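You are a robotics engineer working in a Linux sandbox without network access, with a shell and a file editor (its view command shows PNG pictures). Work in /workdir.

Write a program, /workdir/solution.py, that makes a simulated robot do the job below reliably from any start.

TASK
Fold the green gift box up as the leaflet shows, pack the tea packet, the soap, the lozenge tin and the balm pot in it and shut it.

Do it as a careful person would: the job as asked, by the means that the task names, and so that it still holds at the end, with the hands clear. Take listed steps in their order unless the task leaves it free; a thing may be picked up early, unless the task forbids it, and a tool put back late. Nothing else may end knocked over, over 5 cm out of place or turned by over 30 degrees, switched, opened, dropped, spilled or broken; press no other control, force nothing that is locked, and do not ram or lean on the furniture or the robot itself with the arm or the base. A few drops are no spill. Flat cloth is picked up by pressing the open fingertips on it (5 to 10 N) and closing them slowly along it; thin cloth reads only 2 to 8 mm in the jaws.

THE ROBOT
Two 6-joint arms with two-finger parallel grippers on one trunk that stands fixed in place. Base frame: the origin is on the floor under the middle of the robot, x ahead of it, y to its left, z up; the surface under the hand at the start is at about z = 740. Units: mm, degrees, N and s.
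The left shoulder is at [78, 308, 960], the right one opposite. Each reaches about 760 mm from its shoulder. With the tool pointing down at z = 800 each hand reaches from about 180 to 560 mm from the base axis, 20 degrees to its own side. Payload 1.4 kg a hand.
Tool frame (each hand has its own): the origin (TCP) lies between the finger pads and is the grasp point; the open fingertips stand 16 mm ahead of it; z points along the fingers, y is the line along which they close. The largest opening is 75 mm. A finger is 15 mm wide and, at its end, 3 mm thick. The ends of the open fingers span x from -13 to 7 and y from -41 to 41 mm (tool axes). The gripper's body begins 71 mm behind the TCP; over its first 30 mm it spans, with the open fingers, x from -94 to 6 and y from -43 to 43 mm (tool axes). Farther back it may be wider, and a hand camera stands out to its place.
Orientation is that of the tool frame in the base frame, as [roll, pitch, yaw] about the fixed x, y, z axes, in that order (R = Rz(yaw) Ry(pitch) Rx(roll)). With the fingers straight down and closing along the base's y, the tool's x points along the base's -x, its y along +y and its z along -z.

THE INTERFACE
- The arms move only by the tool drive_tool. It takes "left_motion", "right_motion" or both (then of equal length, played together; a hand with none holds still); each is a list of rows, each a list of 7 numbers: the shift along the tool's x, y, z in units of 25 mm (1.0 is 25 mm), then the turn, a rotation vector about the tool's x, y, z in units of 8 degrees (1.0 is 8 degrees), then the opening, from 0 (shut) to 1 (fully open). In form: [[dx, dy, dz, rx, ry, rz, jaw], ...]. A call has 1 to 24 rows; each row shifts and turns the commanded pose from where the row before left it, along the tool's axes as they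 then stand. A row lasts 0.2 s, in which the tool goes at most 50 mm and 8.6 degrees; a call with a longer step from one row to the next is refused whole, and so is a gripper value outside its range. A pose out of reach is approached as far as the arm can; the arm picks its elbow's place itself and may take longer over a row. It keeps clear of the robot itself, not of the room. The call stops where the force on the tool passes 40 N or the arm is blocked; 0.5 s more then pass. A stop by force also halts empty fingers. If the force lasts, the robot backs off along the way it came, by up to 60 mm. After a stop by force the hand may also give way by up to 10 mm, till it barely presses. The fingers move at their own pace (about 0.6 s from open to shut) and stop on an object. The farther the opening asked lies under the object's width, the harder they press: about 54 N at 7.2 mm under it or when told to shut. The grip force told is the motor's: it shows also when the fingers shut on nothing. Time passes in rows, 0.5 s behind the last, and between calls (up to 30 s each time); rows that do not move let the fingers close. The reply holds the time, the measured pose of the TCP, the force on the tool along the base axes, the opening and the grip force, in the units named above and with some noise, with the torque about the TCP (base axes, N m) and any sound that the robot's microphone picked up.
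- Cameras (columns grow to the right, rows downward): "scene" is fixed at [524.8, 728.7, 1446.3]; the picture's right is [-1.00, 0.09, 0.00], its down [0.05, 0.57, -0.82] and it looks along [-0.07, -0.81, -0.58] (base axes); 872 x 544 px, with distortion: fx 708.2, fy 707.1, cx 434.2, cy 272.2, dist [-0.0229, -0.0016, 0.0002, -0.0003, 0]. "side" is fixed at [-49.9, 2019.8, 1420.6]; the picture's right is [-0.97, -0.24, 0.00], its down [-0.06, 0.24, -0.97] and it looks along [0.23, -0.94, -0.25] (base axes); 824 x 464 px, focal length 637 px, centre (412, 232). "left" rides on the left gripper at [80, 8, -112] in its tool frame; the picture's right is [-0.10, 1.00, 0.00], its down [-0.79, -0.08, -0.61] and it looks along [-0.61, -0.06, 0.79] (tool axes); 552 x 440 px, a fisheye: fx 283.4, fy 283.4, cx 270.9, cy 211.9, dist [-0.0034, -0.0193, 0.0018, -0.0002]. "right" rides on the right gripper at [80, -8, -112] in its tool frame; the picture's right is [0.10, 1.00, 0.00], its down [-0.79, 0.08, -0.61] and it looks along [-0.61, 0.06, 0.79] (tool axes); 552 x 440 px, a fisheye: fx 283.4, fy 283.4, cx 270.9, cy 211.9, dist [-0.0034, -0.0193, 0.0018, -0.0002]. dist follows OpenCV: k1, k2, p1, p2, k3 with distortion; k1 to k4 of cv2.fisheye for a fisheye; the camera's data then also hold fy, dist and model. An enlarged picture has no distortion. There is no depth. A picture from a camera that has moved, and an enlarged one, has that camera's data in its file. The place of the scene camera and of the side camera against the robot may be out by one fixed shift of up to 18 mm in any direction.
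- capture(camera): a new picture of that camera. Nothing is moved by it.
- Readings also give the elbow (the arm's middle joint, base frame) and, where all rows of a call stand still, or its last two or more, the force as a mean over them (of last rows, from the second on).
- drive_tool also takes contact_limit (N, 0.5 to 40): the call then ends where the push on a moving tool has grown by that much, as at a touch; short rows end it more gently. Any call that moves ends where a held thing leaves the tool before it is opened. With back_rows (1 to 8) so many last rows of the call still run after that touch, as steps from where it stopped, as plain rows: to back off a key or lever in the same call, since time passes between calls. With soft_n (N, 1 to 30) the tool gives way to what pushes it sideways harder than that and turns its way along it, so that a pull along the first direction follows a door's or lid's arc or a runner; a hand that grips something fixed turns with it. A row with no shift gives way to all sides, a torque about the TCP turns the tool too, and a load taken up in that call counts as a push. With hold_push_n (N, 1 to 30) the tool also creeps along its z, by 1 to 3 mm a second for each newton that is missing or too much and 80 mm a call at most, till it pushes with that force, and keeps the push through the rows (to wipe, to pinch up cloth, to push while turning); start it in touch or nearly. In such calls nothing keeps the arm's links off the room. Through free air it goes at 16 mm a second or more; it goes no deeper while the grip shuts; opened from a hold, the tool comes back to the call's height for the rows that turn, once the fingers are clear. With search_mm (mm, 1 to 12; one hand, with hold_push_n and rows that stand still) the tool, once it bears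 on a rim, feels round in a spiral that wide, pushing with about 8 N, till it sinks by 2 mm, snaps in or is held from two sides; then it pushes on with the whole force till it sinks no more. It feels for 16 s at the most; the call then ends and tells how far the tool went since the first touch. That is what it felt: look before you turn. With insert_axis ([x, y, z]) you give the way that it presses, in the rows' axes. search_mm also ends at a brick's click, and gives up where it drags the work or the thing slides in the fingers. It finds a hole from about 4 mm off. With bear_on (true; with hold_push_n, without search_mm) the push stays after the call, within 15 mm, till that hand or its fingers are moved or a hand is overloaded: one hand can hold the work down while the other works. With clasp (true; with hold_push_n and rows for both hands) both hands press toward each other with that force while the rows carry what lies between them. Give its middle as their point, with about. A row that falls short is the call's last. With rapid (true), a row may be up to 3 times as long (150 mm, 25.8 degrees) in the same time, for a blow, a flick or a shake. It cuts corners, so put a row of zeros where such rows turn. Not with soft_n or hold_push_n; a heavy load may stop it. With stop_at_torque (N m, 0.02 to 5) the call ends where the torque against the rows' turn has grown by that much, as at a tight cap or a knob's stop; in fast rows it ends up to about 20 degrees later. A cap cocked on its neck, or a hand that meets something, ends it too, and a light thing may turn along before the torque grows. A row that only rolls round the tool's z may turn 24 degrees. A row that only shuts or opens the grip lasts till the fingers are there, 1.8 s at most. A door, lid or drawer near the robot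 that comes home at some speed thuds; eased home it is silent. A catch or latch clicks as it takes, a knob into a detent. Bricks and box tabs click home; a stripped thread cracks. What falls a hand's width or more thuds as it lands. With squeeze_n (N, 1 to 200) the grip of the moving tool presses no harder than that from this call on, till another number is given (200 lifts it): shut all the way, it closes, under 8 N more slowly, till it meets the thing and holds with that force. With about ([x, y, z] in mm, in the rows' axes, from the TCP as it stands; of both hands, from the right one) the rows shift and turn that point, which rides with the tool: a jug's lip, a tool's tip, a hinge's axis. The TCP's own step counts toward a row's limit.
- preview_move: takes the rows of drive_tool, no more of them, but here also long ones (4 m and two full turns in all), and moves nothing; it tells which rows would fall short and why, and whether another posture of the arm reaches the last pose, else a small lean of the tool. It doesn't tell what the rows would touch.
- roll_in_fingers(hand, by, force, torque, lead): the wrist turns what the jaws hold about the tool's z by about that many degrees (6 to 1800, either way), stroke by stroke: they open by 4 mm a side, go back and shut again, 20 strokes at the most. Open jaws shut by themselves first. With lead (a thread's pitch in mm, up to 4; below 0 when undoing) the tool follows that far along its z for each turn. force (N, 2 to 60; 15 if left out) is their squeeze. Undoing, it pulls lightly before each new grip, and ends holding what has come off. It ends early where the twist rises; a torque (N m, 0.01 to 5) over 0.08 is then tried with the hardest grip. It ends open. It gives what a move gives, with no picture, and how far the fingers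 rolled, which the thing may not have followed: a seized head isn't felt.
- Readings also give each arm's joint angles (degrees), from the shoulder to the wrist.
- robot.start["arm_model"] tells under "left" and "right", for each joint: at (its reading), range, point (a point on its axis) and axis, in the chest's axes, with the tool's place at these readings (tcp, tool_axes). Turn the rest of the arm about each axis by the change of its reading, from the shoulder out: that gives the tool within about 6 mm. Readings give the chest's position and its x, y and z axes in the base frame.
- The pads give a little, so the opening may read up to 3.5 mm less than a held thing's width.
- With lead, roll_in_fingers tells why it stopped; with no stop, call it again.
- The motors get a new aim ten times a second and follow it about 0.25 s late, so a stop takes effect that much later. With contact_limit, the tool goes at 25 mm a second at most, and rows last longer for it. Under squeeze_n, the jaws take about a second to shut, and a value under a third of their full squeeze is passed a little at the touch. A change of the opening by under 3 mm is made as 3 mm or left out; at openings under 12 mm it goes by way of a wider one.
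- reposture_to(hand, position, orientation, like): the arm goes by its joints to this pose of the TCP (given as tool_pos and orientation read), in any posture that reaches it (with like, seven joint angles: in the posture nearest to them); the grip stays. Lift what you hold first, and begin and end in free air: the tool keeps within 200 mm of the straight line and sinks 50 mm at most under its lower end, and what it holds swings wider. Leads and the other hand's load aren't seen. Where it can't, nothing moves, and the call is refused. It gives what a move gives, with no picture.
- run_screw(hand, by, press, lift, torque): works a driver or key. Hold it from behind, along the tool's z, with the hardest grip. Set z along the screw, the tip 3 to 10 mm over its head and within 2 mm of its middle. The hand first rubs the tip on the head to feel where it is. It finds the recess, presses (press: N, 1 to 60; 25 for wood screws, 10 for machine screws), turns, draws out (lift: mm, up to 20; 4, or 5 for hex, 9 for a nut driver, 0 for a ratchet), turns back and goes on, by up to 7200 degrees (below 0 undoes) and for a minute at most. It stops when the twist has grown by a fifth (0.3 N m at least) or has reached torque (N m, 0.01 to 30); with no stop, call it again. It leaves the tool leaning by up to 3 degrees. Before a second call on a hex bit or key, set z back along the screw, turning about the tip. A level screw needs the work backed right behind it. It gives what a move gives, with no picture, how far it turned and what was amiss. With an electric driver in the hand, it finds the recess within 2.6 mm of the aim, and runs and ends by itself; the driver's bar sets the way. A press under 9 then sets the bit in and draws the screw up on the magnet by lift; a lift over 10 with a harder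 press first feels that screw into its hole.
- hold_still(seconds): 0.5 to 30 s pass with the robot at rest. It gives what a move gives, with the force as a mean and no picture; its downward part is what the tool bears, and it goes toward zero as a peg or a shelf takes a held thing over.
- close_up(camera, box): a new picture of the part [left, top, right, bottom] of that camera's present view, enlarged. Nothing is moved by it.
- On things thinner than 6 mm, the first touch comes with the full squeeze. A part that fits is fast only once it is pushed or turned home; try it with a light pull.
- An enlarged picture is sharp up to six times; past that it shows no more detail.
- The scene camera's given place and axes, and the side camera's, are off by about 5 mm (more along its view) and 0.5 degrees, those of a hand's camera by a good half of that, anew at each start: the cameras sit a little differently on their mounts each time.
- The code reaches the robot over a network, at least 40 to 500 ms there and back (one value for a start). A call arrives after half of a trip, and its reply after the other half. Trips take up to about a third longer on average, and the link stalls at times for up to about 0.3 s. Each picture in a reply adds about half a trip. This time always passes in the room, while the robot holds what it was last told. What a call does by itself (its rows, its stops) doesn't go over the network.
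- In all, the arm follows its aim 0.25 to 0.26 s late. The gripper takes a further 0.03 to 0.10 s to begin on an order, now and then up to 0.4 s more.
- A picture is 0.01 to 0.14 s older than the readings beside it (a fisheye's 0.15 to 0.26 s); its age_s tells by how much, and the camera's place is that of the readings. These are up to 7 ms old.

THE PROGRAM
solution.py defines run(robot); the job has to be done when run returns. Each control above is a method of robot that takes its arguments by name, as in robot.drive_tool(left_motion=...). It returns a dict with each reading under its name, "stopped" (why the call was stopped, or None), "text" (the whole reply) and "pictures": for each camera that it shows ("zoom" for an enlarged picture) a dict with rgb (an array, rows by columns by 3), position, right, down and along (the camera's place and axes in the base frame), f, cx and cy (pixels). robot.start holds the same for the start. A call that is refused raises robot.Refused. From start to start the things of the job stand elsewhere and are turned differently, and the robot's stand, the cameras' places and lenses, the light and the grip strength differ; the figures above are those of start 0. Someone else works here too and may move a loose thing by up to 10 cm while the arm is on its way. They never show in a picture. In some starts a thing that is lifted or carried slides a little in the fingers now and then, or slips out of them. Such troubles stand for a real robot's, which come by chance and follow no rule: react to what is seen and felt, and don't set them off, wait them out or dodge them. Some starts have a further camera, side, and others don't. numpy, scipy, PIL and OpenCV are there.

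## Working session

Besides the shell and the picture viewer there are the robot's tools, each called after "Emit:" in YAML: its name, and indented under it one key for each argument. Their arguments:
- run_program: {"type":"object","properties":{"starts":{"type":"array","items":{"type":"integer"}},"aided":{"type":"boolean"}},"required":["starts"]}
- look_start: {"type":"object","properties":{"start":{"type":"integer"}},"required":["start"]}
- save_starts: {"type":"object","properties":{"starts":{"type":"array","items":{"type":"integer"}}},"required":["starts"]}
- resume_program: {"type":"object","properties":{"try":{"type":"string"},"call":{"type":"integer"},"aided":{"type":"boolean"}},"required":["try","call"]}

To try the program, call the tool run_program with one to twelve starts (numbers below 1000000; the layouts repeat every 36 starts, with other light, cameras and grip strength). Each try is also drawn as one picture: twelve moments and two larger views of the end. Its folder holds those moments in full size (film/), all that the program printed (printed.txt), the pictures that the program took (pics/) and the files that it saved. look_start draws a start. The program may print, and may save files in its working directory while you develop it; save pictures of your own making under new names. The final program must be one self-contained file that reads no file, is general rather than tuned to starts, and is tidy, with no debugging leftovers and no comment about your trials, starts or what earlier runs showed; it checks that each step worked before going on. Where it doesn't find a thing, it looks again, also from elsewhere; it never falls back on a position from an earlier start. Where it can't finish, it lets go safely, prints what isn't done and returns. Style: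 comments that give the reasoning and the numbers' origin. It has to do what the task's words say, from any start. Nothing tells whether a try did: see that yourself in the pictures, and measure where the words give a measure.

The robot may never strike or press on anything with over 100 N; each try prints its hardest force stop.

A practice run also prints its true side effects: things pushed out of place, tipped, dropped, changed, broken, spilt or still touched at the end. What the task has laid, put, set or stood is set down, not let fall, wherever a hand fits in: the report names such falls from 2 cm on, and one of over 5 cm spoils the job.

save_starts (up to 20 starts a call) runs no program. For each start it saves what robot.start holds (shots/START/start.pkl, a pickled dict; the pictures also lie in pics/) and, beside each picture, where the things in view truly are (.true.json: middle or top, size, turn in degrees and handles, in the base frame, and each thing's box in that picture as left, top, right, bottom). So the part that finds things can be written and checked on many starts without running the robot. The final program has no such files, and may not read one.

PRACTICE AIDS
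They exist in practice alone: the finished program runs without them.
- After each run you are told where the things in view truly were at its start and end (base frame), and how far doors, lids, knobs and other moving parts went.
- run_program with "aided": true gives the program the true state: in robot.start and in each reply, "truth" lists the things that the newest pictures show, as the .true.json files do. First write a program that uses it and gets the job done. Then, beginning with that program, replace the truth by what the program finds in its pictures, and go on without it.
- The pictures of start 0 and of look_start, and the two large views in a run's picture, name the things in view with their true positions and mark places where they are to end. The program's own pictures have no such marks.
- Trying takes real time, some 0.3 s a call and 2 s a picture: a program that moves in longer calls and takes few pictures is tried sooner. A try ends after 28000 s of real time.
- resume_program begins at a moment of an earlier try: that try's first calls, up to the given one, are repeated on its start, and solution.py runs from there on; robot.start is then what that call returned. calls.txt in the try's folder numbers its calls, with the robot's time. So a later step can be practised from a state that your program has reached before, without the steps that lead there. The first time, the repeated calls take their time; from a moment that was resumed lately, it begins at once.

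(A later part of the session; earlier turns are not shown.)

```bash
cd /workdir && cp -r src dev/src_v5 && ls && wc -l src/*.py
```

```text
__pycache__
dev
pics
runs
shots
solution.py
src
start0
   366 src/a_core.py
   130 src/b_box.py
   421 src/c_see.py
   114 src/d_goods.py
     4 src/e1.py
    28 src/e2.py
    19 src/e3.py
     3 src/e4.py
    25 src/e5.py
    94 src/e6.py
   262 src/e_bench.py
     6 src/ed.py
   331 src/f_fold.py
     5 src/full.py
   191 src/g_job.py
    16 src/mos.py
    23 src/off.py
     8 src/t1.py
    15 src/t10.py
    19 src/t2.py
    11 src/t3.py
    18 src/t4.py
    11 src/t5.py
     8 src/t6.py
    27 src/t7.py
    10 src/t8.py
    27 src/t9.py
    32 src/y_draw.py
    95 src/z_dev.py
  2319 total
```

View /workdir/runs/060_start0/film.png

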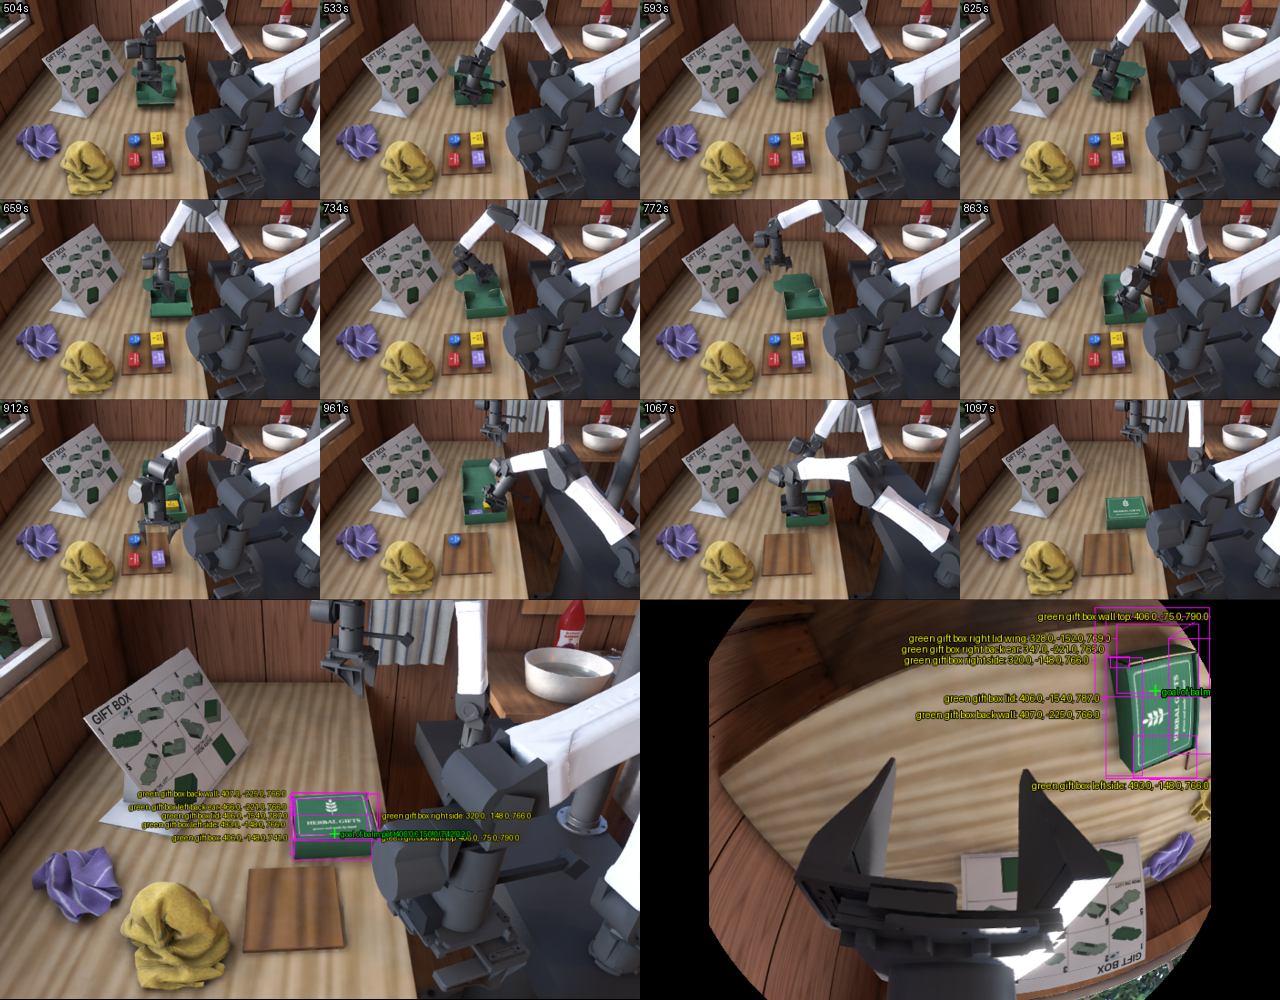

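```bash
cd /workdir/src && cat a_core.py b_box.py
```

```text
"""Fold the gift box, pack the four goods and shut it."""
import re
from collections import namedtuple
from contextlib import suppress
from itertools import chain

import cv2
import numpy as np
from scipy.optimize import least_squares
from scipy.spatial.transform import Rotation

TABLE = 740.0   # height of the table top, from the task
HALF = 0.8      # half the card's thickness: the jaws read 1.6 mm on it
UP = np.array([0.0, 0.0, 1.0])


class Trouble(Exception):
    """A step could not be done; the text says why."""


class Setback(Trouble):
    """A move went wrong in a way that another try may mend."""


# --------------------------------------------------------------------------
# Poses (4 x 4 matrices; mm and degrees)
# --------------------------------------------------------------------------

def unit(v):
    v = np.asarray(v, float)
    return v / (np.linalg.norm(v, axis=-1, keepdims=True) + 1e-12)


def sin(degrees):
    return np.sin(np.radians(degrees))


def cos(degrees):
    return np.cos(np.radians(degrees))


def acos(value):
    return np.degrees(np.arccos(np.clip(value, -1, 1)))


def asin(value):
    return 90 - acos(value)


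def heading(x, y):
    return np.degrees(np.arctan2(y, x))


def wrap(degrees, period=360.0):
    return (degrees + period / 2) % period - period / 2


def shift(x, y, z):
    pose = np.eye(4)
    pose[:3, 3] = x, y, z
    return pose


def turn(vector, about=(0, 0, 0)):
    """The turn by a rotation vector about a point."""
    pose = np.eye(4)
    pose[:3, :3] = cv2.Rodrigues(np.radians(np.asarray(vector, float)))[0]
    pose[:3, 3] = about - pose[:3, :3] @ about
    return pose


def lying(x, y, yaw):
    """The pose of card on the table, or a stack of them."""
    pose = np.tile(shift(0, 0, TABLE + HALF), np.shape(yaw) + (1, 1))
    pose[..., 0, :] = np.stack([cos(yaw), -sin(yaw), 0 * yaw, x], -1)
    pose[..., 1, :] = np.stack([sin(yaw), cos(yaw), 0 * yaw, y], -1)
    return pose


def turn_of(pose):
    return Rotation.from_matrix(pose[:3, :3]).as_rotvec(degrees=True)


def frame(x, y, z, origin=(0, 0, 0)):
    """The pose with these axes, made square since given axes are rounded."""
    u, _, v = np.linalg.svd(np.column_stack([x, y, z]))
    pose = shift(*origin)
    pose[:3, :3] = u @ v
    return pose


def inv(pose):
    return np.linalg.inv(pose)


def apply(pose, points):
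    return np.asarray(points, float) @ pose[:3, :3].T + pose[:3, 3]


def between(a, b, part):
    pose = a @ turn(turn_of(inv(a) @ b) * part)
    pose[:3, 3] += (b - a)[:3, 3] * part
    return pose


def gap(a, b):
    """Distance and angle between two poses."""
    return np.linalg.norm((b - a)[:3, 3]), np.linalg.norm(turn_of(inv(a) @ b))


def nudge(values, about=(0, 0, 0)):
    """A small shift (first three values) and turn (last three)."""
    return shift(*values[:3]) @ turn(values[3:], about)


def twists(points, directions):
    """Per degree about each axis: how the origin shifts, and the turn in radians."""
    spin = np.radians(np.atleast_2d(directions))
    return np.hstack([np.cross(points, spin), spin])


def nudge_twists(about):
    return np.vstack([np.eye(3, 6), twists(about, np.eye(3))])


# --------------------------------------------------------------------------
# The arms
# --------------------------------------------------------------------------

TIP = np.array([3.0, 0.0, 16.0])   # foremost point of the rounded fingertips
WIDE = 75.0                        # largest opening
WORK = np.array([400.0, -200.0, TABLE])   # any point amid the work: pivot of corrections

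# A point of a path: the tool's true pose, the opening (None: as before), and
# the force that the point `at` of the tool is to exert there.
Way = namedtuple("Way", "pose jaw force at", defaults=(None, (0, 0, 0), TIP))


def placed(pose, way):
    """A way point that is given in the axes of `pose`, in the axes outside it."""
    return way._replace(pose=pose @ way.pose, force=pose[:3, :3] @ way.force)


def lifted(way, height):
    """The way point in free air that far above a given one."""
    return Way(shift(0, 0, height) @ way.pose, way.jaw, at=way.at)


class Arm:
    """One arm: its kinematics, its errors, and what it was last told."""

    JOINTS = [0, 1, 3, 4, 5, 6]   # the third of the seven readings is always zero
    # Nm per radian, from the joints' lag against the force read while pressing:
    # 80 and 10 in the motors, less a tenth for the links' own give.
    STIFFNESS = np.array([73.0, 73, 72, 9.5, 8.8, 8.8])
    # Degrees by which friction leaves each joint short of its command.
    FRICTION = np.array([0.2, 0.35, 0.3, 0.3, 0.2, 0.25])
    # Facing ahead with the upper arm upright and the hand straight down.
    SQUARE = np.array([0.0, 0, 90, 90, 90, 0])

    def __init__(self, name, start):
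        self.name = name
        model = start["arm_model"][name]
        chest = np.round(start["chest position"])
        self.home = np.array(model["at"])[self.JOINTS]
        self.limits = np.array(model["range"], float)[self.JOINTS].T
        self.limits[0, 2] = 24   # the elbow is straight at 14; keep some bend in hand
        self.points = np.array(model["point"])[self.JOINTS] + chest
        self.axes = unit(np.array(model["axis"])[self.JOINTS])
        self.tool = frame(*model["tool_axes"], np.array(model["tcp"]) + chest)
        tool, (_, shoulder, elbow, wrist, cross, _), axes = self.chain(self.SQUARE)
        self.mirror = np.sign(axes[0, 2])   # the left arm's joints count the other way round
        self.shoulder = shoulder - self.points[0]
        self.links = np.linalg.norm(elbow - shoulder), np.linalg.norm(wrist - elbow), wrist[2] - cross[2]
        self.crook = heading(*(wrist - elbow)[::2])
        self.cross = apply(inv(tool), wrist - UP * self.links[2])   # where the last two axes meet
        self.offsets = np.zeros(6)   # true joint angles less their readings
        self.footing = np.eye(4)     # what is left of the error beside those
        self.sag = np.zeros(6)       # steady lag of the joints in free air
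        self.note(start)
        self.restart()
        self.jaw = min(WIDE, self.width)

    def chain(self, joints):
        """The tool's pose, and a point and the direction of each joint's axis."""
        pose, points, axes = np.eye(4), [], []
        for point, axis, angle in zip(self.points, self.axes, joints - self.home):
            points.append(apply(pose, point))
            axes.append(pose[:3, :3] @ axis)
            pose = pose @ turn(axis * angle, point)
        return pose @ self.tool, np.array(points), np.array(axes)

    def solve(self, pose):
        """Joint angles for a pose, or for a stack of them, whatever their limits.

        Beyond the arm's length the elbow's angle falls on by a degree per millimetre.
        """
        upper, fore, drop = self.links
        x, y, z = (pose[..., :3, :3] @ self.cross + pose[..., :3, 3] - self.points[0]).T
        facing = heading(x, y)
        ahead = Rotation.from_rotvec(np.multiply.outer(-facing, UP), degrees=True)
        pitch, lean, roll = (ahead * Rotation.from_matrix(pose[..., :3, :3] * [-1, 1, -1])
                             ).as_euler("YXZ", degrees=True).T
        out = np.hypot(x, y) + drop * sin(pitch) - self.shoulder[0]
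        up = z + drop * cos(pitch) - self.shoulder[2]
        span = np.hypot(out, up)
        bend = acos((span ** 2 - upper ** 2 - fore ** 2) / (2 * upper * fore))
        elbow = bend + self.crook - np.maximum(0, span - upper - fore)
        bend = np.maximum(bend, self.limits[0, 2] - self.crook)
        lift = heading(up, out) - heading(upper + fore * cos(bend), fore * sin(bend))
        return np.stack([self.mirror * facing, lift, elbow, pitch - lift - bend - self.crook + 180,
                         90 - self.mirror * lean, -self.mirror * roll], -1)

    def note(self, reply):
        """Take in the readings of a reply."""
        self.reading = shift(*reply[self.name + "_tool_pos"])
        self.reading[:3, :3] = Rotation.from_euler(
            "xyz", reply[self.name + "_orientation"], degrees=True).as_matrix()
        self.joints = self.solve(self.reading)
        self.width = reply[self.name + "_gripper_width"]
        self.grip = reply[self.name + "_finger_force"]
        self.force = np.array(reply[self.name + "_wrist_force"])

    def restart(self):
        """At the start and after a stop the commanded pose is the measured one."""
        self.command = self.reading
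        self.drag = np.zeros(6)   # the friction that the command makes up for
        self.way = Way(self.pose)
        self.adrift = True        # measured in touch, that pose may be 2 degrees off

    @property
    def pose(self):
        return self.footing @ self.chain(self.joints + self.offsets)[0]

    def posture(self, pose):
        """The joints' readings at which the tool truly has a pose."""
        return self.solve(inv(self.footing) @ pose) - self.offsets

    def levers(self, way):
        """Each joint's torque (N m) per newton along each axis."""
        pose, points, axes = self.chain(self.solve(way.pose))
        return np.cross(axes, apply(pose, way.at) - points) / 1000

    def strain(self, way):
        """The joints are springs: degrees to command beyond their place for a force."""
        return np.degrees(self.levers(way) @ way.force / self.STIFFNESS)

    def slack(self, poses, strain=0.0):
        """About how many millimetres the tool could stray from each pose within the joints' limits."""
        joints = self.posture(poses)
        margins = np.minimum(joints + np.minimum(strain, 0) - self.limits[0],
                             self.limits[1] - joints - np.maximum(strain, 0))
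        # A nearly straight elbow adds little reach. Within 210 mm of the shoulder's
        # axis or the robot's own, the hand may meet the trunk.
        trunk = [np.linalg.norm(poses[..., :2, 3] - axis, axis=-1) - 210 for axis in (0, self.points[0, :2])]
        return np.min([(margins * [3, 3, 0.7, 3, 3, 3]).min(-1), *trunk], 0)

    def reaches(self, *ways):
        return all(self.slack(way.pose, self.strain(way)) > 3 for way in ways)

    def outward(self, point):
        """The level direction from this arm's shoulder to a point."""
        return unit((point - self.points[0]) * [1, 1, 0])

    def aim(self, way):
        """Go on to a way point; gives the pose to command for it."""
        joints = self.posture(way.pose)
        self.drag = np.clip(self.drag + joints - self.posture(self.way.pose), -self.FRICTION, self.FRICTION)
        self.way, self.jaw = way, way.jaw
        return self.chain(np.clip(joints + self.strain(way) + self.drag + self.sag, *self.limits))[0]

    def steps(self, ways, speed, spin):
        """Way points one row apart, at most `speed` mm and `spin` degrees."""
        last, steps = self.way._replace(jaw=self.jaw), []
        for way in ways:
            way = way._replace(jaw=last.jaw if way.jaw is None else way.jaw)
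            far, angle = gap(last.pose, way.pose)
            # The joints take up a load at different paces: over 6 N a row the tip skids.
            push = np.linalg.norm(np.subtract(way.force, last.force))
            count = max(1, int(np.ceil(max(far / speed, angle / spin, push / 6) - 1e-6)))
            for part in np.arange(1, count + 1) / count:
                steps.append(Way(between(last.pose, way.pose, part), *(
                    np.multiply(a, 1 - part) + np.multiply(b, part) for a, b in zip(last[1:], way[1:]))))
            last = way
        return steps


class Rig:
    """Moves the arms along paths given as true poses."""

    def __init__(self, robot):
        self.robot = robot
        self.left, self.right = (Arm(name, robot.start) for name in ("left", "right"))
        self.arms = (self.left, self.right)
        self.clicks = 0   # as heard by the microphone

    def note(self, reply):
        for arm in self.arms:
            arm.note(reply)
        self.clicks += reply["text"].count("click")

    def wait(self, seconds):
        self.note(self.robot.hold_still(seconds=seconds))

    def move(self, arm, *ways, **options):
        self.move_both({arm: ways}, **options)

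    def move_both(self, paths, speed=40.0, spin=8.0, holding=False, **options):
        """Play the arms' paths together; a stop is a setback."""
        steps = {arm: arm.steps(ways, speed, spin) for arm, ways in paths.items()}
        rows, step_of_row = {arm: [] for arm in paths}, []
        for index in range(max(map(len, steps.values()))):
            aims = {arm: arm.aim(ways[min(index, len(ways) - 1)]) for arm, ways in steps.items()}
            # The interface refuses rows of over 50 mm or 8.6 degrees.
            parts = 1 + int(max(np.divide(gap(arm.command, aims[arm]), (49, 8.5)).max()
                                for arm in paths))
            step_of_row += [index] * parts
            for arm in paths:
                for left in range(parts, 0, -1):
                    pose = between(arm.command, aims[arm], 1 / left)
                    step, arm.command = inv(arm.command) @ pose, pose
                    row = np.r_[step[:3, 3] / 25, turn_of(step) / 8, np.clip(arm.jaw / WIDE, 0, 1)]
                    rows[arm].append(row.tolist())
        for first in range(0, len(step_of_row), 24):
            motions = {arm.name + "_motion": rows[arm][first:first + 24] for arm in paths}
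            reply = self.robot.drive_tool(**motions, **options)
            self.note(reply)
            if reply["stopped"] or "out of reach" in reply["text"]:
                idle = {arm: [arm.way] for arm in self.arms if np.any(arm.way.force)}
                for arm in self.arms:
                    arm.restart()
                slip = re.search(r"row (\d+).*left the tool", reply["text"])
                if holding or not slip:
                    raise Setback(reply["stopped"] or "a hand fell short of its way")
                # Card that gives way between the fingers is told as lost, too.
                done = step_of_row[:first + int(slip[1])][-1] + 1
                rest = {arm: ways[done:] or ways[-1:] for arm, ways in steps.items()}
                return self.move_both({**idle, **rest}, speed, spin, **options)

    def settle(self, arm, **options):
        """In free air: take out what the tool still lies off its way point."""
        for _ in range(2):
            if gap(arm.pose, arm.way.pose)[0] < 1.5:
                return
            arm.sag = np.clip(arm.sag + 0.7 * (arm.posture(arm.way.pose) - arm.joints), -2, 2)
            self.move(arm, arm.way, **options)

    def route(self, arm, goal, height):
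        """From rest in free air: way points up to `height`, across and down to the goal."""
        if arm.adrift:   # rows are relative, so an error in the command would grow with the distance
            arm.command, arm.adrift = arm.chain(arm.joints + arm.drag + arm.sag)[0], False
        ends = [shift(0, 0, max(0.0, height - pose[2, 3])) @ pose for pose in (arm.way.pose, goal.pose)]
        here, there = map(arm.solve, ends)
        ways = [Way(ends[0])] if ends[0][2, 3] > arm.way.pose[2, 3] + 1 else []
        # Turning as the joints would keeps the wrist's roll within its range.
        count = 1 + int(np.abs(there - here).max() / 40)
        for part in np.arange(1, count + 1) / count:
            pose = arm.chain(here + (there - here) * part)[0]
            if ends[0][2, :3] @ ends[1][2, :3] > cos(3):   # equally tilted ends: a load stays level
                up = pose[:3, :3] @ ends[1][2, :3]
                pose = turn(unit(np.cross(up, UP)) * acos(up[2])) @ pose
            pose[:3, 3] = between(*ends, part)[:3, 3]
            ways.append(Way(pose, goal.jaw))
        return ways + [goal]


# --------------------------------------------------------------------------
# The blank
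# --------------------------------------------------------------------------
# Its own axes: origin amid the base, y toward the lid, z up. The outlines were
# measured in close-ups of the flat blank. A fold's angle is 0 when flat and 90
# in the finished box.

Panel = namedtuple("Panel", "parent hinge out outline")


def make_panels():
    """Each panel's parent, the middle of its fold, the way it points, its outline."""
    def both(half):
        return half + [(-x, y) for x, y in half[::-1]]

    panels = {
        "base": (None, (0, 0), (1, 0), both([(86.3, -75.6), (86.3, 75.6)])),
        "front": ("base", (0, -75.6), (0, -1), both([(87.2, -124), (87.2, -75.6)])),
        "top": ("front", (0, -124), (0, -1), both([(84.3, -130), (84.3, -124)])),
        "inner": ("top", (0, -130), (0, -1), both(
            [(28.7, -176.7), (31, -179.4), (63, -179.4), (65.3, -176.7), (80.5, -176.7),
             (84.3, -130)])),
        "back": ("base", (0, 75.6), (0, 1), both([(87.2, 75.6), (87.2, 124.3)])),
        "lid": ("back", (0, 124.3), (0, 1), both([(82.4, 124.3), (82.4, 267.3)])),
        "tuck": ("lid", (0, 267.3), (0, 1), both([(77.4, 267.3), (66.5, 308.6)])),
    }
    for side, s in (("right ", 1), ("left ", -1)):
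        for name, parent, (x, y), out, outline in (
            ("side", "base", (86.3, 0), (s, 0),
             [(86.3, -72.7), (134.6, -72.7), (134.6, 72.7), (86.3, 72.7)]),
            ("front ear", side + "side", (110, -72.7), (0, -1),
             [(88.4, -132.8), (123, -132.8), (132.5, -113.7), (132.5, -72.7), (88.4, -72.7)]),
            ("back ear", side + "side", (110, 72.7), (0, 1),
             [(88.4, 72.7), (132.5, 72.7), (132.5, 108.5), (123, 127.8), (88.4, 127.8)]),
            ("wing", "lid", (82.4, 210), (s, 0),
             [(82.4, 130), (88, 132), (95, 137), (104, 146), (115, 160), (124.4, 175),
              (124.4, 245.3), (82.4, 260.6)]),
        ):
            panels[side + name] = (parent, (s * x, y), out, [(s * u, v) for u, v in outline][::s])
    return {name: Panel(parent, np.r_[hinge, 0.0], np.r_[out, 0.0], np.array(outline, float))
            for name, (parent, hinge, out, outline) in panels.items()}


PANELS = make_panels()
NAMES = list(PANELS)
FOLDS = NAMES[1:]
# The two slots in the base, clockwise since they are holes.
SLOTS = [np.array([(a, -72.2), (a, -67.8), (b, -67.8), (b, -72.2)])
         for a, b in ((30, 63), (-63, -30))]


def lineage(name):
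    """The folds between the base and a panel."""
    return [] if name == "base" else lineage(PANELS[name].parent) + [name]


MOVED_BY = np.array([[fold in lineage(name) for fold in FOLDS] for name in NAMES])


def within(outline, points):
    """Which points lie inside a polygon."""
    a, b = outline, np.roll(outline, -1, 0)
    x, y = points[:, 0, None], points[:, 1, None]
    across = (a[:, 1] > y) != (b[:, 1] > y)
    reach = a[:, 0] + (b[:, 0] - a[:, 0]) * (y - a[:, 1]) / (b[:, 1] - a[:, 1] + 1e-12)
    return (across & (x < reach)).sum(1) % 2 == 1


def edge_points(spacing=4.0):
    """Points round the flat panels: their outward normals, panels, and whether the card ends there."""
    points, normals, owners = [], [], []
    for owner, outline in [*enumerate(p.outline for p in PANELS.values()), *((0, s) for s in SLOTS)]:
        for a, b in zip(outline, np.roll(outline, -1, 0)):
            count = int((np.linalg.norm(b - a) - 2) / spacing)
            along = unit(b - a)
            for k in range(count):
                points.append([*((a + b) / 2 + along * spacing * (k - (count - 1) / 2)), 0])
                normals.append([along[1], -along[0], 0])
                owners.append(owner)
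    points, normals, owners = map(np.array, (points, normals, owners))
    beside = points + 0.3 * normals
    joined = (np.any([within(panel.outline, beside) for panel in PANELS.values()], 0)
              & ~np.any([within(slot, beside) for slot in SLOTS], 0))
    return points, normals, owners, ~joined


EDGE_POINTS, EDGE_NORMALS, EDGE_OWNERS, EDGE_IS_CUT = edge_points()


def panel_poses(pose, angles):
    """For each panel, the pose that takes its flat outline to where it is."""
    poses = {"base": pose}
    for name, angle in zip(FOLDS, angles):
        panel = PANELS[name]
        poses[name] = poses[panel.parent] @ turn(np.cross(panel.out, UP) * angle, panel.hinge)
    return np.array(list(poses.values()))


def showing_edges(poses, eye, focal, chosen):
    """Of the chosen edge points, those at which green ends as seen from `eye`.

    That is where no panel hides the point, and either no panel lies behind it
    or the card's brown core shows at least a pixel wide. Gives the points, the
    directions along their edges, and their indices.
    """
    index = np.flatnonzero(chosen)
    own = poses[EDGE_OWNERS[index]]
    points = np.einsum("nij,nj->ni", own[:, :3, :3], EDGE_POINTS[index]) + own[:, :3, 3]
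    normals = np.einsum("nij,nj->ni", own[:, :3, :3], EDGE_NORMALS[index])
    sight = unit(eye - points)
    slant = (own[:, :3, 2] * sight).sum(1)
    faces = own[:, :3, 2] * np.sign(slant)[:, None]
    points = points + HALF * faces
    per_mm = focal / np.linalg.norm(eye - points, axis=1)
    core = EDGE_IS_CUT[index] & (2 * HALF * (normals * sight).sum(1) * per_mm > 1)
    along = np.cross(faces, normals)
    beside = points + unit(np.cross(along, sight)) * (2 / per_mm)[:, None]
    hidden = np.abs(slant) < 0.1   # a face seen edge-on shows no green
    backed = np.zeros(len(index), bool)
    for k, (pose, panel) in enumerate(zip(poses, PANELS.values())):
        start, ends = (eye - pose[:3, 3]) @ pose[:3, :3], (beside - pose[:3, 3]) @ pose[:3, :3]
        part = start[2] / (start[2] - ends[:, 2] + 1e-9)
        hit = within(panel.outline, start + (ends - start) * part[:, None])
        hit &= (part > 0) & (EDGE_OWNERS[index] != k)
        hidden |= hit & (part < 1.01)
        backed |= hit
    shows = ~hidden & (core | ~backed)
    return points[shows], along[shows], index[shows]
```

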